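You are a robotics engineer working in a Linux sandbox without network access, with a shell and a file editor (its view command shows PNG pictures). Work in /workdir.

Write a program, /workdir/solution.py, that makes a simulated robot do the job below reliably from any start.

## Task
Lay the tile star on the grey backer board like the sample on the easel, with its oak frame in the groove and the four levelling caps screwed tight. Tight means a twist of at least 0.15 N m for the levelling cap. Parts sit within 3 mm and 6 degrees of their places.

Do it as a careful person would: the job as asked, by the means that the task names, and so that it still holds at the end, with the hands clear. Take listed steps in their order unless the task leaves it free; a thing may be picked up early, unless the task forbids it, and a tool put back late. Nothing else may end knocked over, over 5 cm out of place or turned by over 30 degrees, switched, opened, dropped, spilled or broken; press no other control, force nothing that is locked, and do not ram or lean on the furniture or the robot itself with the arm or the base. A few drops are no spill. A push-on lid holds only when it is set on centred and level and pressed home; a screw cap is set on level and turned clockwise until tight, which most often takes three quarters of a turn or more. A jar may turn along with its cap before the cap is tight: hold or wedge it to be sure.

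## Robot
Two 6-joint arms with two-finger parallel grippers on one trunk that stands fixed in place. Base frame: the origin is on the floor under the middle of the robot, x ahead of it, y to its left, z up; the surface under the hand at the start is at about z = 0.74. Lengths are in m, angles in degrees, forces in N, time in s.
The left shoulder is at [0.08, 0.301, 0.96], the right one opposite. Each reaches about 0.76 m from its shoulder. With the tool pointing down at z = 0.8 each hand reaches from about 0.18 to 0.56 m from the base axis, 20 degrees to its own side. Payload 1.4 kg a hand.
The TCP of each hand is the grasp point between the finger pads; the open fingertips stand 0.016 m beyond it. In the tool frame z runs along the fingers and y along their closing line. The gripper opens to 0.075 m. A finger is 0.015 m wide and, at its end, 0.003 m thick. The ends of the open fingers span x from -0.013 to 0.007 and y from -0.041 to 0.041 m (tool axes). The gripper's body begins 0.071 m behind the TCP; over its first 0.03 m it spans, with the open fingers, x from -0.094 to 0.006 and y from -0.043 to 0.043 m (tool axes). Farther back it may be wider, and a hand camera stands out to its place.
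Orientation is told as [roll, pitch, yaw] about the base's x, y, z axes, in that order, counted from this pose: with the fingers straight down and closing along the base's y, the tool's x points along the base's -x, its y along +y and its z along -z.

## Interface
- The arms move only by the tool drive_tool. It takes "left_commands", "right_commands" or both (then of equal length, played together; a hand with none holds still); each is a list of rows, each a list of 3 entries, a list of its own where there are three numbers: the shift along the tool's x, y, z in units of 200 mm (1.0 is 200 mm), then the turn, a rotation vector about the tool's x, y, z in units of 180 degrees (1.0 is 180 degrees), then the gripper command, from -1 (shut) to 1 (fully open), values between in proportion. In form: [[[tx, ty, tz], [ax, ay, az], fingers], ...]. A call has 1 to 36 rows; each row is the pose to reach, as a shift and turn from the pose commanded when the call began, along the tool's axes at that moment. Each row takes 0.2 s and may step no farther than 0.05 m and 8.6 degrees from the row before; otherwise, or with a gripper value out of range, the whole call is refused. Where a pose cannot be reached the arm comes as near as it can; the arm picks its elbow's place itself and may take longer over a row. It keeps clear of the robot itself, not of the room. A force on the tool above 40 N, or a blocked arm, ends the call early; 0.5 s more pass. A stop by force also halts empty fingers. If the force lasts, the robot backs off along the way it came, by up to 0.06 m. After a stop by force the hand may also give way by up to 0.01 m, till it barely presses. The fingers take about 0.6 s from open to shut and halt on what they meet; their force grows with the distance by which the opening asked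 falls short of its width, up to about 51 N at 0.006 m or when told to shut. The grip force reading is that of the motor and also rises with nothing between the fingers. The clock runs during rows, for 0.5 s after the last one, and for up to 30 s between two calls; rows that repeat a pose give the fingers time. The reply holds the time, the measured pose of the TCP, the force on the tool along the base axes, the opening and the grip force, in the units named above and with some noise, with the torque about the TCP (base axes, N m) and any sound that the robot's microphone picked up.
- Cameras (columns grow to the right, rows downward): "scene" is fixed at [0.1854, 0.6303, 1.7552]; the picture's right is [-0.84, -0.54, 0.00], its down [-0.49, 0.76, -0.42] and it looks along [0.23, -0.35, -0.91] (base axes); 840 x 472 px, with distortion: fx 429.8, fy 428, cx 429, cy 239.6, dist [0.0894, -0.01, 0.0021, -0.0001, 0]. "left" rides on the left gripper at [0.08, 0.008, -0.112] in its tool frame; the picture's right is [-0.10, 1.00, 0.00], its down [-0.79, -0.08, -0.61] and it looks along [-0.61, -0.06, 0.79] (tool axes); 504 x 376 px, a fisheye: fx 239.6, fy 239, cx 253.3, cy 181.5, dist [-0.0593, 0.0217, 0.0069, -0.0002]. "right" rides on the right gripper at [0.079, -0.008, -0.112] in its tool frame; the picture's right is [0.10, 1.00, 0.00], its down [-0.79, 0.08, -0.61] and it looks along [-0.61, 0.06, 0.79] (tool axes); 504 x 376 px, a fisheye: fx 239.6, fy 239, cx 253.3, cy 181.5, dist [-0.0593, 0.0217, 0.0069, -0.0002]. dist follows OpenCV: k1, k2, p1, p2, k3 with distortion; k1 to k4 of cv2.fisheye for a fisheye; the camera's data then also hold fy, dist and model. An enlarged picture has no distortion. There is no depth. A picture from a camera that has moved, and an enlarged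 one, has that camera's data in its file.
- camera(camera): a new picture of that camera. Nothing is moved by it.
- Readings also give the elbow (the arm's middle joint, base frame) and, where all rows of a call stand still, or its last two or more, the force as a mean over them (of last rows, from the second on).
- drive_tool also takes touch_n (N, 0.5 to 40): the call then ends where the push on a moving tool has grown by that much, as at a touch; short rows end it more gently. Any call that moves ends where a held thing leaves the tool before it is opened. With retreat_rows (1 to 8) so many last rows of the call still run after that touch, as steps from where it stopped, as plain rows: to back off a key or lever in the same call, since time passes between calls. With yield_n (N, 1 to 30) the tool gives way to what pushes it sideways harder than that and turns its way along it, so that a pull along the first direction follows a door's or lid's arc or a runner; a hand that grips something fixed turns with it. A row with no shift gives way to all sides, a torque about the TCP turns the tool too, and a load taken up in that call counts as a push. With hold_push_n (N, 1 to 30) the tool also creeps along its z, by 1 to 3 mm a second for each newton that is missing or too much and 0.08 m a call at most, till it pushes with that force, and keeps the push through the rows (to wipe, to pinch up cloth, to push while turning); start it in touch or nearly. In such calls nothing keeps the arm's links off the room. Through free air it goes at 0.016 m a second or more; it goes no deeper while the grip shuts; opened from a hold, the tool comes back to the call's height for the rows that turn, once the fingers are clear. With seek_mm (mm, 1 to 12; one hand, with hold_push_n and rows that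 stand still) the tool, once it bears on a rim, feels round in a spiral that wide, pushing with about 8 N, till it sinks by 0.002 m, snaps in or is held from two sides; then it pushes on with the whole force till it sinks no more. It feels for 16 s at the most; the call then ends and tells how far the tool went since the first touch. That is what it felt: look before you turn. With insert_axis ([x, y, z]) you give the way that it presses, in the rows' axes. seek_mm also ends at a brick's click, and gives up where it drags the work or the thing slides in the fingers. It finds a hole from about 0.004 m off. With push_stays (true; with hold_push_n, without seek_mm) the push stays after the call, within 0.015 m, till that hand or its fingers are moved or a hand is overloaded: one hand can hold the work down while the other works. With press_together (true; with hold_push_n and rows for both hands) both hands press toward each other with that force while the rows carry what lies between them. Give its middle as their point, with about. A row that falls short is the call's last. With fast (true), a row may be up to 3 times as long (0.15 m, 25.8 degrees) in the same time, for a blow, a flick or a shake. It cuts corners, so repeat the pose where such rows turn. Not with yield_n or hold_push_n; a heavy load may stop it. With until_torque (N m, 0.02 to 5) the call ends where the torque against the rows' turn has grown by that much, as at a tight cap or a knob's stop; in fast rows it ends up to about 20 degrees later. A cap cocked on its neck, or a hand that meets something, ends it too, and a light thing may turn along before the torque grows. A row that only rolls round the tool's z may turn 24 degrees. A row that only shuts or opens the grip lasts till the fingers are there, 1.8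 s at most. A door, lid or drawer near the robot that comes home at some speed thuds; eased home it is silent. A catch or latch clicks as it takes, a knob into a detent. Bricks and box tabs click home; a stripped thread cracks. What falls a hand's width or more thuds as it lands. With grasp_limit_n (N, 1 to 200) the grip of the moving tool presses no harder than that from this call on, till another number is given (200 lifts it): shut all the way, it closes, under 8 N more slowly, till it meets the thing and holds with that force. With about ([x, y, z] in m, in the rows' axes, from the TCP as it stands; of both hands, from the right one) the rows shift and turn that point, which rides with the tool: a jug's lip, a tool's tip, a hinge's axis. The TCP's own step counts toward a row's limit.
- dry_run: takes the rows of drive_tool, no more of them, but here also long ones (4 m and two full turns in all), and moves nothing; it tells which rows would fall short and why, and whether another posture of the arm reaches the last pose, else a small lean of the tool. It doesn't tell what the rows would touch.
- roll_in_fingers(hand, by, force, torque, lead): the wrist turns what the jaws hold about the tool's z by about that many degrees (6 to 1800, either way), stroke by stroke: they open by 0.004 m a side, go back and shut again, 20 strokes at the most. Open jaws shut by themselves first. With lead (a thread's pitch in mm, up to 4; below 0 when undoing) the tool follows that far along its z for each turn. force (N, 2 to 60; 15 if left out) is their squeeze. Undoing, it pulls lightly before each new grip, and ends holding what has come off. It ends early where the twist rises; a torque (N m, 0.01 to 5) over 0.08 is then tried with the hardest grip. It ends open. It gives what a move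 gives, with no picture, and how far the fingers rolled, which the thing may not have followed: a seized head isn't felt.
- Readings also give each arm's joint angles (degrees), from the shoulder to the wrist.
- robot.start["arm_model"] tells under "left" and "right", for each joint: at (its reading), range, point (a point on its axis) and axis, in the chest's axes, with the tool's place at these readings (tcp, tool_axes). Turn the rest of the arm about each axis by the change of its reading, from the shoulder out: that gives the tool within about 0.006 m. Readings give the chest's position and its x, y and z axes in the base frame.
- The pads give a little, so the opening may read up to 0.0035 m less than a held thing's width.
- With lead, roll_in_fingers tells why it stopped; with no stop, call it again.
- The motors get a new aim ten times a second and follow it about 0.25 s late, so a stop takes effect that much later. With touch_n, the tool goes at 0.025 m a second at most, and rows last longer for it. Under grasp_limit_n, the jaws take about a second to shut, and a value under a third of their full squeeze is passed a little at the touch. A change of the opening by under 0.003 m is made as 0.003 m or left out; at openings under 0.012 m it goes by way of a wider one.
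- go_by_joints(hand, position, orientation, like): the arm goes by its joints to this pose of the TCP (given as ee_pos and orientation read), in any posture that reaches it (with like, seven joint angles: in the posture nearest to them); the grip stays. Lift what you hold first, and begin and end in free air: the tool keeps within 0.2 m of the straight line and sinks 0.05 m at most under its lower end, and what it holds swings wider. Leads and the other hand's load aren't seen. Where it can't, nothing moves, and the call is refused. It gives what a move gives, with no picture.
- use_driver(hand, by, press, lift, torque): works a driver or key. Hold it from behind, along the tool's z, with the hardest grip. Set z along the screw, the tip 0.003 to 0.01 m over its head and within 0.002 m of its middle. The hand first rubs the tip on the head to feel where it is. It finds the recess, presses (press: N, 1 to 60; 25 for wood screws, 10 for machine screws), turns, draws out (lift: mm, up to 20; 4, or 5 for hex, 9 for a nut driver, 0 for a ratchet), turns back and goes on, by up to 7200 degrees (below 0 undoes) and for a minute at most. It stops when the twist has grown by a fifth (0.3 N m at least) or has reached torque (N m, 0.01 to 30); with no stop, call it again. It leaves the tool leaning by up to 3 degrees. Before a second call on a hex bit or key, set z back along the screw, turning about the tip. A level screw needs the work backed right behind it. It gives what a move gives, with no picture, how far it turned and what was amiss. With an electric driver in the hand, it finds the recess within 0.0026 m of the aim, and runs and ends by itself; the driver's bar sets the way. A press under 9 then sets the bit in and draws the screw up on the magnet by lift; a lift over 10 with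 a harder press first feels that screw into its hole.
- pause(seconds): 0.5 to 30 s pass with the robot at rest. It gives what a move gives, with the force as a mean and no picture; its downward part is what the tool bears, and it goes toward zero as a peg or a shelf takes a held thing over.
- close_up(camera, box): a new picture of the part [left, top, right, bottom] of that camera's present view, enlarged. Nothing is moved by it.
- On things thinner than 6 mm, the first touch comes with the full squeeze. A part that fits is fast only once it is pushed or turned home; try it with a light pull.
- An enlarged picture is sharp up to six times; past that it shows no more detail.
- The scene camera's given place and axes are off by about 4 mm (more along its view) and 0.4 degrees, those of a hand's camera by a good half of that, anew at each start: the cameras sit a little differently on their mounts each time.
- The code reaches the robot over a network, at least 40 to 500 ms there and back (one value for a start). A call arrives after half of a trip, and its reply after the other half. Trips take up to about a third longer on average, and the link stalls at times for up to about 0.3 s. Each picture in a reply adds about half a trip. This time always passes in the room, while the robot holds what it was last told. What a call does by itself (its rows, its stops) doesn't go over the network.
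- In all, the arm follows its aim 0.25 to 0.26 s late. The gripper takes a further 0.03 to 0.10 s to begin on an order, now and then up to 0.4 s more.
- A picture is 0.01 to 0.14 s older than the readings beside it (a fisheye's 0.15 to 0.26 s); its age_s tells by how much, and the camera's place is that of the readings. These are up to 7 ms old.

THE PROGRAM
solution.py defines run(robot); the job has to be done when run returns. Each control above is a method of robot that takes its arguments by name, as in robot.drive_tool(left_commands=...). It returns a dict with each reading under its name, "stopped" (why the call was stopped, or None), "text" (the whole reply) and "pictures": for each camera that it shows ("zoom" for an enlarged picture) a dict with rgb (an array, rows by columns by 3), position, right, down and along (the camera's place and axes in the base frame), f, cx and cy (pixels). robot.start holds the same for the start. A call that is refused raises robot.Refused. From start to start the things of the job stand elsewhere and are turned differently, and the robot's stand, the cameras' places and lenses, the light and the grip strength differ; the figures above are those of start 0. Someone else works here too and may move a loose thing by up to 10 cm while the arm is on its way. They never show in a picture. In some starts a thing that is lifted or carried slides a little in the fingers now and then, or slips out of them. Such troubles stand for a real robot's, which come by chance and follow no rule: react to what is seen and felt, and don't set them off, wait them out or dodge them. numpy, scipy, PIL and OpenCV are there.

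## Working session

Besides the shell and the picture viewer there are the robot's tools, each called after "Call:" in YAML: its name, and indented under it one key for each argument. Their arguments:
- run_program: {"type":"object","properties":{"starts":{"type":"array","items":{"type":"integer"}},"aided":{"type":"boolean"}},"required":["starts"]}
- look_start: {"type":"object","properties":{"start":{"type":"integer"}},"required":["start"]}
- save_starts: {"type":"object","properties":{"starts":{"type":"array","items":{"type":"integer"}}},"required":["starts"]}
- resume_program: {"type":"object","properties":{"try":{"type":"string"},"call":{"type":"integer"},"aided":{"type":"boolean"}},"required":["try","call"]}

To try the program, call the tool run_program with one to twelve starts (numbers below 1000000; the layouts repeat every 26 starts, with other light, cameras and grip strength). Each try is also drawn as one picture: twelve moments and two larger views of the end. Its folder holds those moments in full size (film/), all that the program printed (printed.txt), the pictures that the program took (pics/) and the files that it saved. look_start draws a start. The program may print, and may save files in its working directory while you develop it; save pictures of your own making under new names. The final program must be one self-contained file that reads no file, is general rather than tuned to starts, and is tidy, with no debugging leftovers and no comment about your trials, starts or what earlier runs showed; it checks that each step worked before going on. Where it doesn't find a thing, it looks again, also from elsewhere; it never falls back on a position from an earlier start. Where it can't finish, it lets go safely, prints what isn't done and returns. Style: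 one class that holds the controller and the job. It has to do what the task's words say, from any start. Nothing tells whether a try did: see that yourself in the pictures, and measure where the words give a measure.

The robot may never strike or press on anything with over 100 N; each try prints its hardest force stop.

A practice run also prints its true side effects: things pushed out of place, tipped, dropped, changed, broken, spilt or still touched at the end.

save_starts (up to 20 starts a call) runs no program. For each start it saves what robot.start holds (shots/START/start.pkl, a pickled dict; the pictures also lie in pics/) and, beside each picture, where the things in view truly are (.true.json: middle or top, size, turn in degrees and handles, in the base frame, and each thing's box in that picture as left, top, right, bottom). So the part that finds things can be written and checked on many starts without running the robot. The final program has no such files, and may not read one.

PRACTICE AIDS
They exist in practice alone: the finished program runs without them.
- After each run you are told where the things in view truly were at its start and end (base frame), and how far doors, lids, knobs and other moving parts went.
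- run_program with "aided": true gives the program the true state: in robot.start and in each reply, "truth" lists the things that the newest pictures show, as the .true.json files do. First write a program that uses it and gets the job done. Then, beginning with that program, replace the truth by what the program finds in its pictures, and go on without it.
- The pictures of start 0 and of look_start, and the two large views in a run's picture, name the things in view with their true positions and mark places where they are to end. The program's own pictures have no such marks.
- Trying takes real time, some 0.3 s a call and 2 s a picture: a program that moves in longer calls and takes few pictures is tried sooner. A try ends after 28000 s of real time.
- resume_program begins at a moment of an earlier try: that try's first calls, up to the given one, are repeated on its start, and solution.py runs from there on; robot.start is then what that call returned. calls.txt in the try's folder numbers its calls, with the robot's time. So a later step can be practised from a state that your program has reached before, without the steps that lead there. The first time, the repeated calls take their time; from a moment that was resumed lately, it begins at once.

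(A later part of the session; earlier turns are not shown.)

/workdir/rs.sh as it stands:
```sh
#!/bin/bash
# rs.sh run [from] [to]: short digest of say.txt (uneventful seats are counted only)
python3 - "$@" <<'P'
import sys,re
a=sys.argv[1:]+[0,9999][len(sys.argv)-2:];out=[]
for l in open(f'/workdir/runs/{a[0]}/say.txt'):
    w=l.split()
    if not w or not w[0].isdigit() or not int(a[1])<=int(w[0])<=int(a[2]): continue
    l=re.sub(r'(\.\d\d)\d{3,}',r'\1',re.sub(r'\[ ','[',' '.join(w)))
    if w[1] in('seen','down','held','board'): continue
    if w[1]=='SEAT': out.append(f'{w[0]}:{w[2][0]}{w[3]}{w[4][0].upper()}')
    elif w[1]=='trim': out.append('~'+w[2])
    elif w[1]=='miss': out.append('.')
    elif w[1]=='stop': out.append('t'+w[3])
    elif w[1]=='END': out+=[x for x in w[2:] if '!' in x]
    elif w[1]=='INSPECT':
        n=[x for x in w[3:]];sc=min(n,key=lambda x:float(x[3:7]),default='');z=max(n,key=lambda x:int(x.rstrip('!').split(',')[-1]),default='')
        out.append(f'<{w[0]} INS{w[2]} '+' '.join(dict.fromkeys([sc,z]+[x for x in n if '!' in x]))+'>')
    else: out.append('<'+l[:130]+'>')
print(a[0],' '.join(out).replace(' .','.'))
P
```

Call:
run_program:
  starts: [30,31,32,43,46,48]

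```text
start 30: the program ran to its end; ended at 1972 s after 735 calls; force stops 0; side effects: none; picture: runs/053_start30/film.png
truly, at the start (base frame, m): blue and white tile middle [0.384, 0.159, 0.745], turned -96.0 degrees; green and white tile middle [0.758, -0.355, 0.745], turned 156.0 degrees; oak frame strip middle [0.531, 0.169, 0.752], turned 164.0 degrees; blue and white tile middle [0.395, 0.023, 0.745], turned -52.0 degrees; green and white tile middle [0.643, -0.539, 0.745], turned -130.0 degrees; oak frame strip middle [0.525, -0.365, 0.752], turned 78.0 degrees; blue and white tile middle [0.566, 0.261, 0.745], turned 41.0 degrees; green and white tile middle [0.389, -0.132, 0.745], turned -54.0 degrees; oak frame strip middle [0.696, 0.075, 0.752], turned 178.0 degrees; blue and white tile middle [0.45, 0.29, 0.745], turned -154.0 degrees; green and white tile middle [0.722, -0.222, 0.745], turned 175.0 degrees; oak frame strip middle [0.596, -0.325, 0.752], turned -93.0 degrees; levelling cap middle [0.508, 0.393, 0.751], turned 85.0 degrees; levelling cap middle [0.408, -0.284, 0.751], turned 157.0 degrees; levelling cap middle [0.78, 0.205, 0.751], turned 73.0 degrees; levelling cap middle [0.375, -0.215, 0.751], turned -114.0 degrees
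truly, at the end (base frame, m): blue and white tile middle [0.565, -0.151, 0.761], turned -180.0 degrees; green and white tile middle [0.626, -0.03, 0.761], turned 0.0 degrees; oak frame strip middle [0.469, -0.097, 0.763], turned 90.0 degrees; blue and white tile middle [0.504, -0.09, 0.761], turned 90.0 degrees; green and white tile middle [0.625, -0.151, 0.761], turned -90.0 degrees; oak frame strip middle [0.661, -0.083, 0.763], turned 90.0 degrees; blue and white tile middle [0.565, -0.029, 0.761], turned 0.0 degrees; green and white tile middle [0.504, -0.151, 0.761], turned 180.0 degrees; oak frame strip middle [0.56, 0.006, 0.763], turned 180.0 degrees; blue and white tile middle [0.627, -0.09, 0.761], turned -90.0 degrees; green and white tile middle [0.504, -0.029, 0.761], turned 90.0 degrees; oak frame strip middle [0.572, -0.186, 0.763], turned 180.0 degrees; levelling cap middle [0.535, -0.06, 0.777], turned 5.0 degrees; levelling cap middle [0.595, -0.06, 0.777], turned -134.0 degrees; levelling cap middle [0.534, -0.121, 0.777], turned 32.0 degrees; levelling cap middle [0.595, -0.121, 0.777], turned -51.0 degrees
254 Setback: the part does not go home
284 Setback: the part does not go home
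735 The star is laid and framed, and its caps are tight

start 31: the program ran to its end; ended at 990 s after 332 calls; force stops 0; side effects: none; picture: runs/053_start31/film.png
truly, at the start (base frame, m): blue and white tile middle [0.472, 0.15, 0.745], turned -146.0 degrees; green and white tile middle [0.483, -0.206, 0.745], turned -125.0 degrees; oak frame strip middle [0.599, 0.274, 0.752], turned -90.0 degrees; blue and white tile middle [0.44, 0.292, 0.745], turned -12.0 degrees; green and white tile middle [0.545, -0.425, 0.745], turned -75.0 degrees; oak frame strip middle [0.716, -0.346, 0.752], turned 75.0 degrees; blue and white tile middle [0.371, 0.083, 0.745], turned -71.0 degrees; green and white tile middle [0.503, -0.552, 0.745], turned 95.0 degrees; oak frame strip middle [0.797, 0.214, 0.752], turned -91.0 degrees; blue and white tile middle [0.527, 0.302, 0.745], turned -159.0 degrees; green and white tile middle [0.39, -0.085, 0.745], turned -11.0 degrees; oak frame strip middle [0.57, -0.324, 0.752], turned -157.0 degrees; levelling cap middle [0.37, 0.433, 0.751], turned -93.0 degrees; levelling cap middle [0.388, -0.521, 0.751], turned -36.0 degrees; levelling cap middle [0.578, 0.421, 0.751], turned -99.0 degrees; levelling cap middle [0.419, -0.33, 0.751], turned -148.0 degrees
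truly, at the end (base frame, m): blue and white tile middle [0.625, -0.041, 0.761], turned -90.0 degrees; green and white tile middle [0.505, -0.104, 0.761], turned -180.0 degrees; oak frame strip middle [0.599, 0.274, 0.752], turned -90.0 degrees; blue and white tile middle [0.565, 0.024, 0.761], turned 0.0 degrees; green and white tile middle [0.477, -0.439, 0.745], turned -59.0 degrees; oak frame strip middle [0.716, -0.346, 0.752], turned 75.0 degrees; blue and white tile middle [0.565, -0.103, 0.761], turned -180.0 degrees; green and white tile middle [0.504, 0.023, 0.761], turned 90.0 degrees; oak frame strip middle [0.797, 0.214, 0.752], turned -91.0 degrees; blue and white tile middle [0.502, -0.041, 0.761], turned 90.0 degrees; green and white tile middle [0.625, -0.104, 0.761], turned -91.0 degrees; oak frame strip middle [0.352, 0.037, 0.752], turned 91.0 degrees; levelling cap middle [0.37, 0.433, 0.751], turned -93.0 degrees; levelling cap middle [0.388, -0.521, 0.751], turned -36.0 degrees; levelling cap middle [0.578, 0.421, 0.751], turned -99.0 degrees; levelling cap middle [0.419, -0.33, 0.751], turned -148.0 degrees
203 Setback: the part does not go home
214 A frame strip is not in its place
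331 Cannot go on: there is no way to get at a part or at its place
332 Not done: a green tile is not laid, a frame strip is not laid, a frame strip is not laid, a frame strip is not laid, a frame strip is not laid, a levelling cap is not laid, a levelling cap is not laid, a levelling cap is not laid, a levelling cap is not laid

start 32: the program ran to its end; ended at 3456 s after 1086 calls; force stops 0; side effects: none; picture: runs/053_start32/film.png
truly, at the start (base frame, m): blue and white tile middle [0.399, 0.101, 0.745], turned -67.0 degrees; green and white tile middle [0.677, -0.318, 0.745], turned 90.0 degrees; oak frame strip middle [0.589, 0.252, 0.752], turned -96.0 degrees; blue and white tile middle [0.48, 0.445, 0.745], turned -53.0 degrees; green and white tile middle [0.43, -0.2, 0.745], turned -173.0 degrees; oak frame strip middle [0.589, -0.23, 0.752], turned -85.0 degrees; blue and white tile middle [0.598, 0.464, 0.745], turned 175.0 degrees; green and white tile middle [0.565, -0.489, 0.745], turned 55.0 degrees; oak frame strip middle [0.753, 0.26, 0.752], turned 105.0 degrees; blue and white tile middle [0.393, 0.234, 0.745], turned -133.0 degrees; green and white tile middle [0.51, -0.315, 0.745], turned 13.0 degrees; oak frame strip middle [0.712, -0.116, 0.752], turned -95.0 degrees; levelling cap middle [0.515, 0.268, 0.751], turned -56.0 degrees; levelling cap middle [0.557, -0.404, 0.751], turned 49.0 degrees; levelling cap middle [0.393, 0.356, 0.751], turned 122.0 degrees; levelling cap middle [0.404, -0.299, 0.751], turned 148.0 degrees
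truly, at the end (base frame, m): blue and white tile middle [0.627, 0.009, 0.761], turned -90.0 degrees; green and white tile middle [0.626, 0.071, 0.761], turned 0.0 degrees; oak frame strip middle [0.661, 0.017, 0.763], turned 90.0 degrees; blue and white tile middle [0.565, 0.071, 0.761], turned 0.0 degrees; green and white tile middle [0.504, -0.051, 0.761], turned 180.0 degrees; oak frame strip middle [0.572, -0.086, 0.763], turned 180.0 degrees; blue and white tile middle [0.565, -0.051, 0.761], turned 180.0 degrees; green and white tile middle [0.504, 0.071, 0.761], turned 90.0 degrees; oak frame strip middle [0.469, 0.003, 0.763], turned 90.0 degrees; blue and white tile middle [0.504, 0.01, 0.761], turned 90.0 degrees; green and white tile middle [0.627, -0.051, 0.761], turned -90.0 degrees; oak frame strip middle [0.559, 0.106, 0.763], turned 180.0 degrees; levelling cap middle [0.595, 0.04, 0.777], turned -62.0 degrees; levelling cap middle [0.535, -0.021, 0.777], turned 64.0 degrees; levelling cap middle [0.535, 0.04, 0.777], turned 30.0 degrees; levelling cap middle [0.595, -0.021, 0.777], turned 97.0 degrees
293 Setback: a part is not where it was
451 Setback: a part is not where it was
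459 Setback: a part is not where it was
596 A green tile is not in its place
1086 The star is laid and framed, and its caps are tight

start 43: the program ran to its end; ended at 1464 s after 650 calls; force stops 0; side effects: none; picture: runs/053_start43/film.png
truly, at the start (base frame, m): blue and white tile middle [0.405, 0.103, 0.745], turned 174.0 degrees; green and white tile middle [0.44, -0.192, 0.745], turned -124.0 degrees; oak frame strip middle [0.619, 0.313, 0.752], turned 50.0 degrees; blue and white tile middle [0.404, 0.344, 0.745], turned -69.0 degrees; green and white tile middle [0.623, -0.18, 0.745], turned 12.0 degrees; oak frame strip middle [0.639, -0.477, 0.752], turned -2.0 degrees; blue and white tile middle [0.669, 0.187, 0.745], turned -80.0 degrees; green and white tile middle [0.689, -0.309, 0.745], turned -27.0 degrees; oak frame strip middle [0.749, 0.266, 0.752], turned -75.0 degrees; blue and white tile middle [0.424, 0.237, 0.745], turned -67.0 degrees; green and white tile middle [0.401, -0.459, 0.745], turned 159.0 degrees; oak frame strip middle [0.497, -0.382, 0.752], turned -171.0 degrees; levelling cap middle [0.514, 0.232, 0.751], turned -172.0 degrees; levelling cap middle [0.366, -0.259, 0.751], turned -84.0 degrees; levelling cap middle [0.486, 0.498, 0.751], turned -4.0 degrees; levelling cap middle [0.516, -0.278, 0.751], turned -81.0 degrees
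truly, at the end (base frame, m): blue and white tile middle [0.504, 0.01, 0.761], turned 90.0 degrees; green and white tile middle [0.626, -0.051, 0.761], turned -90.0 degrees; oak frame strip middle [0.661, 0.017, 0.763], turned -90.0 degrees; blue and white tile middle [0.627, 0.01, 0.761], turned -89.0 degrees; green and white tile middle [0.504, 0.071, 0.761], turned 90.0 degrees; oak frame strip middle [0.469, 0.003, 0.763], turned 90.0 degrees; blue and white tile middle [0.565, -0.051, 0.761], turned 180.0 degrees; green and white tile middle [0.626, 0.071, 0.761], turned 0.0 degrees; oak frame strip middle [0.56, 0.106, 0.763], turned 180.0 degrees; blue and white tile middle [0.566, 0.071, 0.761], turned 0.0 degrees; green and white tile middle [0.504, -0.051, 0.761], turned 180.0 degrees; oak frame strip middle [0.572, -0.086, 0.763], turned -180.0 degrees; levelling cap middle [0.595, 0.04, 0.777], turned 179.0 degrees; levelling cap middle [0.535, -0.02, 0.777], turned -156.0 degrees; levelling cap middle [0.535, 0.04, 0.777], turned -63.0 degrees; levelling cap middle [0.595, -0.02, 0.777], turned -103.0 degrees
650 The star is laid and framed, and its caps are tight

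start 46: the program ran to its end; ended at 1374 s after 606 calls; force stops 0; side effects: none; picture: runs/053_start46/film.png
truly, at the start (base frame, m): blue and white tile middle [0.287, 0.056, 0.745], turned 93.0 degrees; green and white tile middle [0.356, -0.194, 0.745], turned -29.0 degrees; oak frame strip middle [0.663, 0.214, 0.752], turned 60.0 degrees; blue and white tile middle [0.483, 0.232, 0.745], turned 132.0 degrees; green and white tile middle [0.35, -0.32, 0.745], turned 83.0 degrees; oak frame strip middle [0.549, -0.45, 0.752], turned -63.0 degrees; blue and white tile middle [0.284, -0.026, 0.745], turned 172.0 degrees; green and white tile middle [0.646, -0.199, 0.745], turned 98.0 degrees; oak frame strip middle [0.557, 0.327, 0.752], turned 95.0 degrees; blue and white tile middle [0.345, 0.443, 0.745], turned -62.0 degrees; green and white tile middle [0.401, -0.43, 0.745], turned 166.0 degrees; oak frame strip middle [0.559, -0.291, 0.752], turned -18.0 degrees; levelling cap middle [0.322, 0.311, 0.751], turned 103.0 degrees; levelling cap middle [0.257, -0.282, 0.751], turned -140.0 degrees; levelling cap middle [0.402, 0.156, 0.751], turned 124.0 degrees; levelling cap middle [0.274, -0.122, 0.751], turned 22.0 degrees
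truly, at the end (base frame, m): blue and white tile middle [0.404, 0.01, 0.761], turned 90.0 degrees; green and white tile middle [0.405, 0.071, 0.761], turned 89.0 degrees; oak frame strip middle [0.458, 0.106, 0.763], turned 0.0 degrees; blue and white tile middle [0.526, 0.009, 0.761], turned -90.0 degrees; green and white tile middle [0.404, -0.051, 0.761], turned 180.0 degrees; oak frame strip middle [0.369, 0.003, 0.763], turned 90.0 degrees; blue and white tile middle [0.465, -0.051, 0.761], turned -180.0 degrees; green and white tile middle [0.526, 0.071, 0.761], turned 0.0 degrees; oak frame strip middle [0.561, 0.017, 0.763], turned 90.0 degrees; blue and white tile middle [0.466, 0.071, 0.761], turned 0.0 degrees; green and white tile middle [0.526, -0.051, 0.761], turned -90.0 degrees; oak frame strip middle [0.472, -0.086, 0.763], turned 0.0 degrees; levelling cap middle [0.495, 0.04, 0.777], turned 119.0 degrees; levelling cap middle [0.435, -0.021, 0.777], turned -36.0 degrees; levelling cap middle [0.435, 0.04, 0.777], turned 115.0 degrees; levelling cap middle [0.495, -0.021, 0.777], turned -87.0 degrees
157 Setback: a part slipped out of the fingers
240 Setback: a part slipped out of the fingers
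606 The star is laid and framed, and its caps are tight

start 48: the program ran to its end; ended at 1419 s after 573 calls; force stops 0; side effects: none; picture: runs/053_start48/film.png
truly, at the start (base frame, m): blue and white tile middle [0.294, 0.092, 0.745], turned 26.0 degrees; green and white tile middle [0.295, -0.085, 0.745], turned 21.0 degrees; oak frame strip middle [0.465, 0.258, 0.752], turned 96.0 degrees; blue and white tile middle [0.342, 0.297, 0.745], turned -87.0 degrees; green and white tile middle [0.305, -0.38, 0.745], turned -77.0 degrees; oak frame strip middle [0.554, -0.233, 0.752], turned -58.0 degrees; blue and white tile middle [0.603, 0.307, 0.745], turned 178.0 degrees; green and white tile middle [0.282, 0.004, 0.745], turned -164.0 degrees; oak frame strip middle [0.627, 0.193, 0.752], turned -177.0 degrees; blue and white tile middle [0.367, 0.194, 0.745], turned 136.0 degrees; green and white tile middle [0.299, -0.223, 0.745], turned 44.0 degrees; oak frame strip middle [0.763, -0.223, 0.752], turned 111.0 degrees; levelling cap middle [0.392, 0.372, 0.751], turned -16.0 degrees; levelling cap middle [0.427, -0.434, 0.751], turned -30.0 degrees; levelling cap middle [0.53, 0.307, 0.751], turned 63.0 degrees; levelling cap middle [0.427, -0.364, 0.751], turned -37.0 degrees
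truly, at the end (base frame, m): blue and white tile middle [0.526, 0.01, 0.761], turned -90.0 degrees; green and white tile middle [0.526, 0.07, 0.761], turned 0.0 degrees; oak frame strip middle [0.369, 0.003, 0.763], turned 90.0 degrees; blue and white tile middle [0.465, 0.071, 0.761], turned 0.0 degrees; green and white tile middle [0.526, -0.051, 0.761], turned -90.0 degrees; oak frame strip middle [0.472, -0.086, 0.763], turned 0.0 degrees; blue and white tile middle [0.464, -0.051, 0.761], turned 180.0 degrees; green and white tile middle [0.404, 0.071, 0.761], turned 90.0 degrees; oak frame strip middle [0.561, 0.017, 0.763], turned 90.0 degrees; blue and white tile middle [0.404, 0.01, 0.761], turned 90.0 degrees; green and white tile middle [0.404, -0.051, 0.761], turned 180.0 degrees; oak frame strip middle [0.46, 0.106, 0.763], turned 180.0 degrees; levelling cap middle [0.495, 0.04, 0.777], turned -30.0 degrees; levelling cap middle [0.435, -0.021, 0.777], turned -9.0 degrees; levelling cap middle [0.435, 0.04, 0.777], turned -19.0 degrees; levelling cap middle [0.495, -0.021, 0.777], turned -20.0 degrees
573 The star is laid and framed, and its caps are tight
```

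```bash
cd /workdir && ./rs.sh 053_start31 && ./rs.sh 053_start32 && ./rs.sh 053_start30
```

```text
053_start31 64:s0R ~-0.7. 82:b3R. 96:b1L. 109:b2L. <116 MOVE blue left False [0.49 0.14] [0.43 0.18] 30 3.9> 136:b0R. 149:g2R. 164:g1R. 177:g3R. <184 LOOSEN 0.002> <184 LOOSEN 0.004> 190:g0R... <203 !! Setback: the part does not go home> <214 !! A frame strip is not in its place> <214 INS3 s0:0.49/0.6/4,5,0! g3:0.94/0.9/4,1,0/0.95,2> <220 FOUND 0.71 0.87 fallen strip [683.2 -47.1 761.3 -6.8 -6.3 88.5]> <220 DRAG fallen strip [0.68 -0.05] [0.68 -0.02] right 33 45 7.0> <222 push 0.66 0.35 [0.7 0.8 -1.5 6.3 1.2 -0.8]> <230 FOUND 0.68 1.0 fallen strip [693.7 -42.8 756.7 0.1 0.2 92.3]> <230 DRAG fallen strip [0.69 -0.04] [0.68 -0. ] right 27 52 8.1> <232 push 0.88 0.31 [-2.8 -2.5 -5.7 0.1 -0.4 0. ]> <240 ENDS -11.4> <240 FOUND 0.75 0.99 fallen strip [695.4 -24.2 755.5 0. -0.3 96. ]> <240 DRAG fallen strip [0.7 -0.02] [0.67 0.02] right 26 52 13.5> <242 push 0.86 0.31 [-2. -1. -3.9 0.6 0.1 -0.8]> <252 ENDS -43.9> <252 ENDS -42.0> <252 FOUND 0.8 0.96 fallen strip [696.3 -13. 755.1 -0.5 0.1 97.8]> <252 DRAG fallen strip [0.7 -0.01] [0.67 0.03] right 26 58 16.8> <255 push 0.91 0.32 [1.8 -0.2 -1.9 0.8 -0.9 0.6]> <264 ENDS -41.0> <264 FOUND 0.81 0.99 fallen strip [690.9 6.5 755.9 0.3 0.6 100.7]> <264 DRAG fallen strip [0.69 0.01] [0.68 0.03] right 26 52 9.9> <267 push 0.88 0.32 [-2. -2.4 -3.8 -0.2 -0.6 -0.2]> <276 FOUND 0.86 1.0 fallen strip [682.5 40.2 755.1 0.2 1.3 111.2]> <276 DRAG fallen strip [0.68 0.04] [0.7 0.01] left 25 20 8.4> <278 push 0.93 0.49 [3.3 -3.5 -3.8 0.5 -0.5 0.3]> <287 ENDS 8.0> <287 ENDS -21.6> <287 ENDS -12.3> <287 FOUND 0.85 1.0 fallen strip [680.9 40.6 756.6 0.9 1.6 111.5]> <287 DRAG fallen strip [0.68 0.04] [0.7 0.01] left 26 35 7.1> <289 push 0.91 0.65 [1.7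 -3.3 -4.5 -0.4 0.1 -0.4]> <297 FOUND 0.85 1.0 fallen strip [680.6 40.7 756.9 1.1 1.5 111.7]> <297 DRAG fallen strip [0.68 0.04] [0.66 0.02] left 27 45 6.8> <299 push 0.95 0.66 [3.8 -3.5 -4.6 -0.3 -0.2 -0. ]> <307 FOUND 0.82 1.0 fallen strip [657.5 20.2 755.1 0.1 1.6 127. ]> <317 taken 0.0107 0.0229> <331 INS3 g1:0.90/0.9/2,0,0/0.91,1 b2:0.92/1.0/2,1,0/0.92,1> <331 !! Cannot go on: there is no way to get at a part or at its place> <332 !! Not done: a green tile is not laid, a frame strip is not laid, a frame strip is not laid, a frame strip is not laid, a fram>
053_start32 64:s0L ~-0.1. 83:b2L. 96:b1L. 109:b3L. 123:b0R. 136:g2R. 149:g1R. <156 MOVE green right False [0.52 -0.31] [0.45 -0.41] 180 3.7> 174:g3R. <181 DRAG green [0.68 -0.32] [0.68 -0.28] right 3 35 2.2> <183 push 0.98 1.0 [0.1 -1.3 -3.1 0. 0. -0.3]> <191 DRAG green [0.68 -0.28] [0.68 -0.32] right 3 35 2.2> <193 push 0.96 1.0 [-5.4 -3.9 -2.6 0. 0. -2.5]> <201 DRAG green [0.68 -0.32] [0.68 -0.36] right 3 35 2.3> <203 push 0.96 1.0 [1.3 -9.3 -3. 0. 0. 3.6]> <211 DRAG green [0.68 -0.36] [0.68 -0.4 ] right 3 35 2.4> <213 push 0.96 1.0 [7.3 -8.2 -2.6 0. 0. 0.3]> <221 DRAG green [0.68 -0.4 ] [0.68 -0.44] right 3 35 2.4> <223 push 0.76 1.0 [9.5 -0.5 5.3 0. 0. -2.5]> <231 FOUND 0.99 1.0 green [698. -425.5 740. 0. 0. 104.3]> <231 DRAG green [0.7 -0.43] [0.71 -0.46] right 3 35 3.1> <233 push 0.94 1.0 [-0.9 0.2 -2.8 0. 0. -0.1]> <241 DRAG green [0.71 -0.46] [0.7 -0.43] right 4 45 3.7> <243 push 0.96 1.0 [2.8 -1.4 -3.4 0. 0. -1.1]> <251 DRAG green [0.7 -0.43] [0.69 -0.39] right 3 35 3.1> <253 push 0.96 1.0 [1.5 -3.8 -2.8 0. 0. -1.3]> <261 DRAG green [0.69 -0.39] [0.7 -0.43] right 4 45 2.9> <263 push 0.96 1.0 [2. -6.6 -3.5 0. 0. -0.9]> <271 DRAG green [0.7 -0.43] [0.69 -0.39] right 4 45 3.1> <273 push 0.94 1.0 [6. -9.9 -3.5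 0. 0. 1.1]> <281 DRAG green [0.69 -0.39] [0.68 -0.35] right 3 35 2.9> <283 push 0.74 1.0 [7. -10.8 0.9 0. 0. -1.7]> <291 DRAG green [0.68 -0.35] [0.64 -0.36] right 3 35 2.5> <293 push 0.55 0.75 [0.7 -13.4 -2.8 0. 0. -6.6]> <293 !! Setback: a part is not where it was> <299 DRAG green [0.68 -0.35] [0.67 -0.31] right 4 45 2.5> <301 push 0.71 1.0 [4.7 -0.6 8.4 0. 0. -8.4]> <309 FOUND 0.99 1.0 green [696.8 -304.9 740. 0. 0. 74.2]> <309 DRAG green [0.7 -0.3] [0.69 -0.34] right 3 35 2.5> <311 push 0.96 1.0 [0.3 0.5 -2.8 0. 0. -0.2]> <319 DRAG green [0.69 -0.34] [0.68 -0.38] right 3 35 2.5> <321 push 0.94 1.0 [-0.6 -2.1 -3. 0. 0. -3.7]> <329 DRAG green [0.68 -0.38] [0.69 -0.34] right 3 35 2.3> <331 push 0.96 1.0 [1. -7.1 -2.5 0. 0. 0.1]> <339 DRAG green [0.69 -0.34] [0.7 -0.3] right 6 45 2.6> <341 push 0.93 1.0 [0.6 -6.2 -2.7 0. 0. 0.2]> <349 DRAG green [0.7 -0.3] [0.69 -0.34] right 3 35 2.6> <351 push 0.92 1.0 [-3.7 -2.9 0.5 0. 0. 5. ]> <359 DRAG green [0.69 -0.34] [0.68 -0.38] right 6 45 2.6> <361 push 0.96 1.0 [2.7 -7.4 -1.1 0. 0. 9.7]> <369 DRAG green [0.68 -0.38] [0.66 -0.42] right 6 45 2.5> <371 push 0.95 1.0 [6.4 -10.9 -1.3 0. 0. 5.1]> <379 DRAG green [0.66 -0.42] [0.65 -0.46] right 3 35 2.1> <381 push 0.77 1.0 [4.6 -11.2 4.2 0. 0. 3.7]> <389 FOUND 0.97 1.0 green [677.1 -456.9 740. 0. 0. 85.3]> <389 DRAG green [0.68 -0.46] [0.67 -0.5 ] right 3 35 2.5> <391 push 0.96 1.0 [0.9 -1.3 -2.9 0. 0. -0. ]> <399 DRAG green [0.67 -0.5 ] [0.68 -0.46] right 4 45 2.8> <401 push 0.97 1.0 [3.2 -0.3 -2.5 0. 0. -2.3]> <409 DRAG green [0.68 -0.46] [0.67 -0.5 ] right 3 35 2.5> <411 push 0.97 1.0 [-1. -3.4 -2.7 0. 0. -3.7]> <419 DRAG green [0.67 -0.5 ] [0.68 -0.46] right 3 35 2.8> <421 push 0.98 1.0 [1.7 -3.8 -2. 0. 0. -4.2]> <429 DRAG green [0.68 -0.46] [0.68 -0.42] right 3 35 2.5> <431 push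 0.98 1.0 [-1.8 -6.7 -3.1 0. 0. -5.6]> <439 DRAG green [0.68 -0.42] [0.68 -0.38] right 3 35 2.4> <441 push 0.96 1.0 [-9.1 -10.9 -2.9 0. 0. -6.5]> <449 DRAG green [0.68 -0.38] [0.69 -0.34] right 4 45 2.5> <451 push 0.53 1.0 [-8.4 -2.1 5.5 0. 0. -5.6]> <451 !! Setback: a part is not where it was> <457 DRAG green [0.68 -0.38] [0.69 -0.34] right 3 35 2.7> <459 push 0.38 1.0 [-8.6 0.5 4.6 0. 0. -6.3]> <459 !! Setback: a part is not where it was> <465 FOUND 0.97 1.0 green [694.9 -393.9 740. 0. 0. 79.2]> <465 DRAG green [0.69 -0.39] [0.7 -0.35] right 3 35 2.5> <467 push 0.96 1.0 [0.9 -1.1 -1.8 0. 0. -0.7]> <475 DRAG green [0.7 -0.35] [0.71 -0.32] right 3 35 2.6> <477 push 0.95 1.0 [-2.5 -0. -1.7 0. 0. 0.8]> <485 DRAG green [0.71 -0.32] [0.72 -0.28] right 3 35 2.7> <487 push 0.97 1.0 [-2. 0.4 -2.5 0. 0. 1.2]> <495 DRAG green [0.72 -0.28] [0.68 -0.27] right 4 45 3.5> <497 push 0.98 1.0 [-5.5 0.7 -2.8 0. 0. 1.3]> <505 DRAG green [0.68 -0.27] [0.69 -0.23] right 3 35 2.3> <507 push 0.97 1.0 [-5.8 -1.5 -2.6 0. 0. 0.2]> <515 DRAG green [0.69 -0.23] [0.68 -0.27] right 3 35 2.7> <517 push 0.97 1.0 [-7.5 0. -3.5 0. 0. 0.5]> <525 DRAG green [0.68 -0.27] [0.67 -0.31] right 3 35 2.4> <527 push 0.96 1.0 [-6.5 -2. -2.8 0. 0. -1.7]> <535 DRAG green [0.67 -0.31] [0.68 -0.27] right 5 35 2.3> <537 push 0.95 0.93 [-4.7 -6.8 -2. 0. 0. 2.5]> <545 DRAG green [0.68 -0.27] [0.67 -0.31] right 6 45 2.5> <547 push 0.98 1.0 [-9.8 -7.8 -2.2 0. 0. 2.1]> <555 DRAG green [0.67 -0.31] [0.66 -0.35] right 3 35 2.3> <557 push 0.95 1.0 [-5.7 -9.5 -2.8 0. 0. -0.7]> <565 MOVE green right False [0.66 -0.35] [0.45 -0.19] 0 14.1> 583:g0L. b0:0.92/0.9/6,1,0! b1:0.97/1.0/1,7,0! g0:0.96/1.0/6,3,0! s0:0.61/0.6/1,6,0! <596 !! A green tile is not in its place> <596 INS3 g2:0.38/0.9/4,5,0! b0:0.96/0.9/1,1,0/0.96,1> <603 FOUND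 0.95 1.0 green [490.6 -76.7 756.5 0.3 0.6 179.4]> <603 MOVE green right False [0.49 -0.08] [0.48 -0.21] 60 2.1> <621 INS3 s0:0.87/0.6/0,0,0/0.85,2 g1:0.94/1.0/3,1,0/0.95,2> 628:g2R. 641:s3R. <650 MOVE strip left False [0.76 0.26] [0.37 0.09] 90 13.1> 669:s2R. <678 MOVE strip right False [0.72 -0.12] [0.38 -0.06] 90 13.0> <694 ENDS -2.9> 698:s1L. <713 INS3 s0:0.84/0.5/0,1,0/0.84,2> 719:c0L. t1412 t1430 818:c3R. t1438 t1442 917:c1L. t1474 t1476 996:c2R. t1451 t1455 <1085 INS3 s0:0.83/0.5/0,1,0/0.84,2> <1086 !! The star is laid and framed, and its caps are tight>
053_start30 <64 FOUND 0.78 0.78 strip [709.9 77.6 740. 0. 0. 178. ]> 70:s0R ~2.2 ~1.8 ~-0.3. 90:b2R. 105:b3R. 119:b1L. <126 MOVE blue left False [0.46 0.29] [0.41 0.11] 30 3.9> 144:b0R. 157:g2R. 170:g3R. <177 DRAG green [0.73 -0.22] [0.73 -0.26] right 8 45 7.8> <179 push 0.85 0.52 [-4.1 -1.6 -2.2 0. 0. -0. ]> <187 MOVE green right False [0.73 -0.26] [0.48 -0.41] 150 4.6> 204:g1R. <211 DRAG green [0.77 -0.35] [0.74 -0.43] right 8 52 8.4> <214 push 0.95 1.0 [-4.1 -2.2 -5.2 0. 0. -0.4]> <222 MOVE green right False [0.74 -0.43] [0.46 -0.51] -120 10.6> 240:g0R... <254 !! Setback: the part does not go home> <265 INS3 s0:0.78/0.6/3,0,0/0.79,1 b0:0.97/0.9/0,1,0/0.97,1> 271:g0R... <284 !! Setback: the part does not go home> <295 INS3 s0:0.79/0.6/3,1,0/0.81,-0 b2:0.97/1.0/3,1,0/0.97,1> 301:g0R. 314:s3R. 330:s2L. s3:0.56/0.6/0,1,0! <346 INS3 s3:0.82/0.6/1,0,0/0.82,0 g1:0.98/0.9/3,0,0/0.99,2> 353:s1L. s0:0.89/0.7/1,4,0! <369 INS3 s0:0.80/0.6/1,1,0/0.82,1 b0:0.97/0.9/0,0,0/0.97,1> 375:c3R. t1424 t1441 457:c0R. t1440 t1446 556:c1L. t1433 t1447 <632 DRAG cap [0.79 0.21] [0.75 0.25] left 20 58 6.9> <637 push 0.87 1.0 [2.9 -1.9 -4.3 0. 0. 0. ]> 651:c2L. t1462 t1495 t1496 <734 INS3 s0:0.79/0.6/0,1,0/0.81,-0 s3:0.82/0.7/1,0,0/0.80,8>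 <735 !! The star is laid and framed, and its caps are tight>
```

```bash
cd /workdir && cat src/a_head.py src/b_shapes.py
```

```text
"""Lay the tile star on the backer board, frame it and screw on the levelling caps.

Lengths are in metres and angles in radians. Poses are 4 x 4 matrices in the base frame.
A part's own frame has its origin under its middle; the board's lies on top of its bed.
"""
from contextlib import suppress
from functools import cache
from itertools import product
from types import SimpleNamespace

import cv2
import numpy as np
from scipy.spatial.transform import Rotation

MM = 0.001
DEG = np.pi / 180
UP = np.array([0.0, 0.0, 1.0])

# The arms and their cameras.
SIDE = {"left": 1, "right": -1}
DOWN = np.diag([-1.0, 1.0, -1.0])
UPPER_ARM = 0.264
FOREARM = np.array([0.245, 0.0, 0.06])
WRIST = 0.074
HAND = np.array([-0.044, 0.0, -0.1663])
JOINT_LOW = np.array([-148, -88, 2, -88, -88, -118]) * DEG
JOINT_HIGH = np.array([148, 118, 175, 88, 88, 118]) * DEG
OPEN = 75 * MM
TIP = 15.5 * MM
WIDE_VIEW = [100, 0, 405, 250]
FINGER_VIEW = [170, 100, 336, 266]
NEAR_VIEW = [130, 20, 375, 265]

# The board and the parts.
TABLE = 0.74
BED_HEIGHT = 16.5 * MM
PITCH = 61 * MM
THREAD = 4 * MM
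THREAD_TURN = 4 * 2 * np.pi
TIGHT = 0.45
SAMPLE_HEIGHT = 0.157
SAMPLE_TILT = 60 * DEG
TILES = ("blue", "green")
NAME = {"blue": "blue tile", "green": "green tile", "strip": "frame strip", "cap": "levelling cap"}
LAID_TILE = np.array([(-23, -23, 0), (23, 23, 10)]) * MM
STRIP_TILTS = (5 * DEG, 8 * DEG)
EARLY_TILTS = (8 * DEG, 12 * DEG)
STEEP = 19 * DEG
CAGE = 21.7 * MM
HOVER = 35 * MM

# What there is to know of each kind of part. A strip or cap that lies on its side is a kind of its own.
KINDS = ("blue", "green", "strip", "cap", "fallen strip", "fallen cap")
SIZE = dict(zip(KINDS, np.array([(56, 56, 10), (56, 56, 10), (191, 12, 24), (33, 33, 22), (191, 24, 12), (40, 33, 33)]) * MM))
SYMMETRY = dict(zip(KINDS, (1, 1, 2, 16, 2, 1)))
WEIGHT = dict(zip(KINDS, (0.75, 0.75, 0.35, 0.1, 0.35, 0.1)))
GRIP_HEIGHT = dict(zip(KINDS, np.array([3, 3, 17, 10.5, 3, 9]) * MM))
OPENING = dict(zip(KINDS, np.array([75, 75, 34, 50, 50, 58]) * MM))
HELD_OPENING = dict(zip(KINDS, np.array([55, 55, 11, 24, 23, 32]) * MM))
RELEASE = dict(zip(KINDS, np.array([59.5, 59.5, 22, 36, 31, 46]) * MM))
AWKWARD = dict(zip(KINDS, (6.0, 6.0, 20.0, 6.0, 20.0, 20.0)))
LAID_FIT = {"blue": 0.63, "green": 0.63, "strip": 0.58, "cap": 0.55}
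STRAY_FIT = {"blue": 0.65, "green": 0.65, "strip": 0.65, "cap": 0.55}
STANDING = np.r_[np.array([0.3, 0.3, 3]) * DEG, np.array([4, 4, 0.7]) * MM]
WARMTH = {"strip": 1.2, "cap": 1.8}
LEEWAY = dict(zip(KINDS, np.array([(7, 6.5, 5), (7, 7, 5), (7, 4, 5), (4.5, 4.5, 9)]) * MM))
OUTWARD = dict(zip(KINDS, np.array([(1, 0, 0), (1, 1, 0), (0, 0, 0), (0, 0, 0)])))
GOOD_FIT = dict(zip(KINDS, (0.75, 0.75, 0.6, 0.55, 0.6, 0.55)))


def rx(angle):
    c, s = np.cos(angle), np.sin(angle)
    return np.array([[1, 0, 0], [0, c, -s], [0, s, c]])


def ry(angle):
    c, s = np.cos(angle), np.sin(angle)
    return np.array([[c, 0, s], [0, 1, 0], [-s, 0, c]])


def rz(angle):
    c, s = np.cos(angle), np.sin(angle)
    return np.array([[c, -s, 0], [s, c, 0], [0, 0, 1]])


def pose(turn=np.eye(3), place=(0, 0, 0)):
    result = np.eye(4)
    result[:3, :3], result[:3, 3] = turn, place
    return result


def shift(x=0.0, y=0.0, z=0.0):
    return pose(place=(x, y, z))


def turned(turn, pivot):
    """A turn about a point."""
    return pose(turn, pivot - turn @ pivot)


def flat(place, z, yaw):
    """A level pose."""
    return pose(rz(yaw), (place[0], place[1], z))


def inverse(frame):
    return pose(frame[:3, :3].T, -frame[:3, :3].T @ frame[:3, 3])


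def apply(frame, points):
    return np.asarray(points) @ frame[:3, :3].T + frame[:3, 3]


def yaw_of(frame):
    return np.arctan2(frame[1, 0], frame[0, 0])


def from_twist(twist):
    """The pose of a rotation vector and a shift."""
    return pose(cv2.Rodrigues(np.asarray(twist[:3], float))[0], twist[3:])


def to_twist(frame):
    return np.r_[Rotation.from_matrix(frame[:3, :3]).as_rotvec(), frame[:3, 3]]


def unit(vectors):
    return vectors / (np.linalg.norm(vectors, axis=-1, keepdims=True) + 1e-12)


def arm_chain(hand, q):
    """The joints' points and axes, and the tool's pose, at the joint angles q."""
    base = np.array([0.06, 0.3 * SIDE[hand], 0.96])
    swing = rz(q[0])
    shoulder = base + swing[:, 0] * 0.02
    elbow = shoulder + swing @ ry(q[1])[:, 2] * UPPER_ARM
    wrist = elbow + swing @ ry(q[1] + q[2] - np.pi / 2) @ FOREARM
    pitched = swing @ ry(q[1] + q[2] + q[3] - np.pi)
    centre = wrist - pitched[:, 2] * WRIST
    spun = pitched @ rx(q[4]) @ rz(q[5])
    points = np.array([base, shoulder, elbow, wrist, centre, centre])
    axes = np.array([UP, swing[:, 1], swing[:, 1], swing[:, 1], pitched[:, 0], spun[:, 2]])
    return points, axes, pose(spun @ DOWN, centre + spun @ HAND)


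def arm_joints(hand, tool):
    """The joint angles for a tool pose; beyond reach, those of the stretched arm. Also the reach to spare."""
    spun = tool[:3, :3] @ DOWN
    centre = tool[:3, 3] - spun @ HAND - [0.06, 0.3 * SIDE[hand], 0.96]
    swing = np.arctan2(centre[1], centre[0])
    spun = rz(-swing) @ spun
    roll, pitch = -np.arcsin(np.clip(spun[1, 2], -1, 1)), np.arctan2(spun[0, 2], spun[2, 2])
    rest = rx(-roll) @ ry(-pitch) @ spun
    out = np.hypot(centre[0], centre[1]) - 0.02 + WRIST * np.sin(pitch)
    up = centre[2] + WRIST * np.cos(pitch)
    fore, span = np.hypot(FOREARM[0], FOREARM[2]), np.hypot(out, up)
    bend = np.arccos(np.clip((span**2 - UPPER_ARM**2 - fore**2) / (2 * UPPER_ARM * fore), -1, 1))
    lift = np.arctan2(out, up) - np.arctan2(fore * np.sin(bend), UPPER_ARM + fore * np.cos(bend))
    elbow = bend + np.arctan2(FOREARM[2], FOREARM[0])
    q = [swing, lift, elbow, pitch + np.pi - lift - elbow, roll, np.arctan2(rest[1, 0], rest[0, 0])]
    return np.array(q), UPPER_ARM + fore - span


def outline(lines, spacing, fewest=1):
    """Points along edges. A line is (start, end, normal, normal), with the normals of its two faces."""
    rows = []
    for start, end, first, second in lines:
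        start, end = np.array(start) * MM, np.array(end) * MM
        count = max(fewest, round(np.linalg.norm(end - start) / spacing))
        for part in (np.arange(count) + 0.5) / count:
            rows.append([start + (end - start) * part, unit(end - start), first, second])
    return np.array(rows, float)


def rectangle(x, y, z, foot=False):
    """The edges of a level rectangle with the half sides x and y (mm): a box's top, or its foot."""
    corners = [(x, -y, z), (x, y, z), (-x, y, z), (-x, -y, z)]
    normals = [rz(k * np.pi / 2)[:, 0] for k in range(4)]
    return [(corners[k], corners[(k + 1) % 4], normals[k], -UP if foot else UP) for k in range(4)]


def circle(radius, z, count, foot=False):
    lines = []
    for angle in np.arange(count) * 2 * np.pi / count:
        out, along = rz(angle)[:, 0], rz(angle)[:, 1]
        point = out * radius + UP * z
        lines.append((point - along, point + along, out, -UP if foot else UP))
    return lines


def moved_edges(frame, edges):
    return edges @ frame[:3, :3].T + np.outer([1, 0, 0, 0], frame[:3, 3])


def fingertip_lines():
    """The outlines of the open fingertips as the hand's camera sees them."""
    corners = np.array([(6.1, 47.3, -20), (6.1, 43.4, -2), (6.1, 40.4, 15.5), (6.1, 37.5, 15.5), (-5, 37.5, 15.5),
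                        (-18.5, 37.5, 0), (-28.4, 37.5, -16)])
    return [(start * [1, side, 1], end * [1, side, 1], -UP, -UP)
            for side in (1, -1) for start, end in zip(corners, corners[1:])]


def strip_lines(x=95.4, y=5.9, z=24):
    uprights = [((a * x, b * y, 0), (a * x, b * y, z), (a, 0, 0), (0, b, 0)) for a, b in product((1, -1), repeat=2)]
    return rectangle(x, y, z) + rectangle(x, y, 0, foot=True) + uprights


def sample_lines():
    """The edges of the finished star."""
    lines = rectangle(125, 125, 0) + rectangle(102, 102, 19) + rectangle(90, 90, 19)
    pattern = [((38, 25.5, 10), (89, 0, 10)), ((38, -25.5, 10), (89, 0, 10)), ((33, 89, 10), (89, 33, 10))]
    return lines + [(rz(k * np.pi / 2) @ start, rz(k * np.pi / 2) @ end, UP, UP)
                    for k in range(4) for start, end in pattern] * 2


EDGES = {
    "fingers": outline(fingertip_lines(), 2 * MM),
    "sample": outline(sample_lines(), 12 * MM),
    "board": outline(
        rectangle(28, 28, 10) * 2 + rectangle(89.5, 89.5, 0) + rectangle(102.5, 102.5, 0) + rectangle(125, 125, 0),
        10 * MM),
    "blue": outline(rectangle(28, 28, 10) + [((-28, s, 10), (28, 0, 10), UP, UP) for s in (-28, 28)], 5 * MM),
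    "green": outline(rectangle(28, 28, 10) + [((-28, 28, 10), (28, -28, 10), UP, UP)], 5 * MM),
    "strip": outline(strip_lines(), 6 * MM, 6),
    "cap": outline(circle(12.5, 22.1, 28) + circle(2.85, 22.1, 10) + circle(16.3, 0, 28, foot=True), 4 * MM),
}

# How a part lies in the frame of its fallen kind, and the turn from which a fallen cap tips onto its foot.
LYING = {"strip": pose(rx(90 * DEG), (0, 12 * MM, 6 * MM)), "cap": pose(ry(103 * DEG), (-2.4 * MM, 0, 17.2 * MM))}
TIPPING = turned(ry(-68 * DEG), np.array([-6 * MM, 0, 0]))
EDGES |= {"fallen " + kind: moved_edges(frame, EDGES[kind]) for kind, frame in LYING.items()}


def block(frame, low, high):
    """A solid box between two corners given in a frame, as (pose of its middle, half sides)."""
    low, high = np.array(low, float), np.array(high, float)
    return frame @ shift(*(low + high) / 2), (high - low) / 2


def part_block(kind, frame):
    size = SIZE[kind]
    return block(frame, size * [-0.5, -0.5, 0], size * [0.5, 0.5, 1])


def middle_of(kind, frame):
    return apply(frame, SIZE[kind] * [0, 0, 0.5])


def settled(kind, frame):
    """The kind and pose under which to list a part: top side up if it has two, and exact where it rests on the table."""
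    if kind in LYING and abs(frame[2, 2]) < 0.7:
        spins = np.arange(0, 360, 180 if kind == "strip" else 1) * DEG
        frames = [frame @ pose(rz(spin)) @ inverse(LYING[kind]) for spin in spins]
        kind, frame = "fallen " + kind, max(frames, key=lambda each: each[2, 2])
    if kind == "strip" and frame[2, 2] < 0:
        frame = frame @ turned(rx(np.pi), SIZE[kind] * [0, 0, 0.5])
    level = frame[2, 2] > 0.995 and np.abs(apply(frame, FOOTPRINT[kind])[:, 2] - TABLE).max() < 4.5 * MM
    return kind, flat(frame[:2, 3], TABLE, yaw_of(frame)) if level else frame


def hidden(points, eye, blocks):
    """Which points lie behind one of the blocks, seen from the eye."""
    result = np.zeros(len(points), bool)
    for frame, half in blocks:
        into = inverse(frame)
        start = apply(into, points)
        ray = apply(into, eye) - start + 1e-9
        first, second = (-half - start) / ray, (half - start) / ray
        enter, leave = np.minimum(first, second).max(1), np.maximum(first, second).min(1)
        result |= (leave > np.maximum(enter, 0.02)) & (enter < 1)
    return result


def gaps(points, blocks):
    """How far each point lies outside the nearest of the blocks."""
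    if not len(blocks) or not len(points):
        return np.ones(len(points))
    frames, halves = np.array([frame for frame, _ in blocks]), np.array([half for _, half in blocks])
    out = np.abs((points - frames[:, None, :3, 3]) @ frames[:, :3, :3]) - halves[:, None]
    return (np.linalg.norm(np.maximum(out, 0), axis=2) + np.minimum(out.max(2), 0)).min(0)


def shell(low, high, spacing):
    """Points on the faces of a box."""
    axes = [np.linspace(a, b, int((b - a) / spacing) + 2) for a, b in zip(low, high)]
    points = np.array(list(product(*axes)))
    return points[np.any((points == low) | (points == high), axis=1)]


# Sections of a finger: the tool's z, the x of its sloping back, and its thickness.
FINGER = np.array([(-75, -94, 28), (-62, -94, 28), (-40, -58, 18), (-20, -33, 10), (0, -19, 5.7), (TIP / MM, -5, 3)]) * MM


def finger_hulls(opening):
    """The corners of the convex pieces that make up the fingers, in the tool's frame."""
    return np.array([[(x, side * (opening / 2 + y), z) for z, back, thick in FINGER[k:k + 2]
                      for x in (6.5 * MM, back) for y in (0, thick)]
                     for side, k in product((1, -1), range(len(FINGER) - 1))])


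def finger_points():
    """Points on both shut fingers, and the side to which each opens."""
    rows = []
    for z in TIP - np.r_[0:24:4, 24:80:9] * MM:
        back, thick = (np.interp(z, FINGER[:, 0], FINGER[:, k]) for k in (1, 2))
        rows += [(x, side * y, z, side) for x in np.linspace(back, 6.2 * MM, 4 + int(-back / 0.012))
                 for y in (0, thick) for side in (1, -1)]
    return np.array(rows)


BODY = [block(np.eye(4), (-0.1, -0.44, 0), (0.165, 0.44, 0.865)), block(np.eye(4), (-0.1, -0.37, 0), (0.12, 0.37, 1.02))]
FINGER_POINTS = finger_points()
PALM_POINTS = shell((-0.094, -0.046, -0.13), (0.008, 0.046, -0.064), 0.018)
CAMERA_POINTS = shell((-0.021, -0.021, -0.04), (0.021, 0.021, 0.002), 0.012)
PART_POINTS = {kind: shell(size * [-0.5, -0.5, 0], size * [0.5, 0.5, 1], 0.011) for kind, size in SIZE.items()}
PART_POINTS["cap"] = np.array([point for point, *_ in circle(16.5, 0, 12) + circle(12.5, 22, 12)]) * MM
PART_POINTS["fallen cap"] = apply(LYING["cap"], PART_POINTS["cap"])
FOOTPRINT = {kind: points[points[:, 2] < 1 * MM] for kind, points in PART_POINTS.items()}
SLOT = {
    "blue": shift(PITCH),
    "green": shift(PITCH, PITCH),
    "strip": shift(96 * MM, 6.25 * MM, -5 * MM) @ pose(rz(np.pi / 2)),
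    "cap": shift(PITCH / 2, PITCH / 2, 10 * MM),
}


def gravity_torques(points, axes, tool):
    """A rough measure of the load on each joint, in N m."""
    centres = np.array([(points[1] + points[2]) / 2, (points[2] + points[3]) / 2, (points[3] + points[4]) / 2,
                        points[4], apply(tool, [-0.04, 0, -0.09])])
    weights = -9.81 * np.array([1.5, 1.0, 0.45, 0.4, 0.6])
    arms = centres[None] - points[:, None]
    moments = (arms[..., 1] * axes[:, :1] - arms[..., 0] * axes[:, 1:2]) * weights
    return (moments * (np.arange(1, 6) >= np.arange(6)[:, None])).sum(1)


# What calibration finds for each arm: joint offsets, the camera mount's twist, sag under load,
# play in the base joint and the shift of the arm's base.
OFFSET, MOUNT, SAG, PLAY, BASE = slice(0, 6), slice(6, 12), slice(12, 18), 18, slice(19, 22)
ERROR_USUAL = np.r_[np.array([0, -1.8, 1.7, 1, 0, 0]) * DEG, np.zeros(6),
                    np.array([0, 0.11, -0.18, 0.89, 1.8, 0]) * DEG, 0.14 * DEG, np.array([8, 0, 0]) * MM]
ERROR_SPREAD = np.r_[np.array([0.5, 0.8, 0.8, 3, 2, 3]) * DEG, [0.3 * DEG] * 3, [3 * MM] * 3,
                     np.array([0.01, 0.04, 0.08, 0.15, 0.3, 0.1]) * DEG, 0.03 * DEG, np.array([12, 4, 8]) * MM]
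STIFFNESS = np.array([80, 80, 80, 20, 10, 10])
FRICTION = np.array([0.16, 0.34, 0.17, 0.2, 0.23, 0.22]) * DEG

# Views of the table: bearing (degrees, outward), radius, height and lean (degrees) of the tool.
SURVEY = [(-25, 0.31, 0.97, -2), (-18, 0.48, 0.93, 22), (10, 0.48, 0.93, 22), (38, 0.48, 0.93, 22), (25, 0.31, 0.97, -2)]


class Setback(Exception):
    """A step did not work and has to be planned anew."""


class Unfinished(Exception):
    """The job cannot go on."""


class TileStar:
    """Sees, plans and moves, and with that lays the tile star."""

    def __init__(self, robot):
        self.robot = robot
        self.arms = {}
        for hand in SIDE:
            tool = self.tool_reading(robot.start, hand)
            self.arms[hand] = SimpleNamespace(
                mount=inverse(tool) @ self.camera_reading(robot.start["pictures"][hand]),
                error=ERROR_USUAL.copy(), usual=ERROR_USUAL.copy(), spread=ERROR_SPREAD.copy(),
                q=arm_joints(hand, tool)[0], aim=tool, in_sync=False, play=0.0,
                opening=OPEN, grip=1.0, held=None, parked=False)
        self.sightings = []
        self.board = None
        self.easel = None
        self.parts = []
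        self.extent = np.array([(-0.125, -0.125), (0.125, 0.125)])
        self.doubts = []
        self.failures = []
        self.slack = 0.0
        self.inspected = False
        self.suspect = False
        self.notes = []
        self.slots = [SimpleNamespace(kind=kind, quarter=quarter, frame=pose(rz(quarter * np.pi / 2)) @ frame,
                                      part=None, early=False, turned=0.0, tight=False, doubted=0)
                      for kind, frame in SLOT.items() for quarter in range(4)]
```

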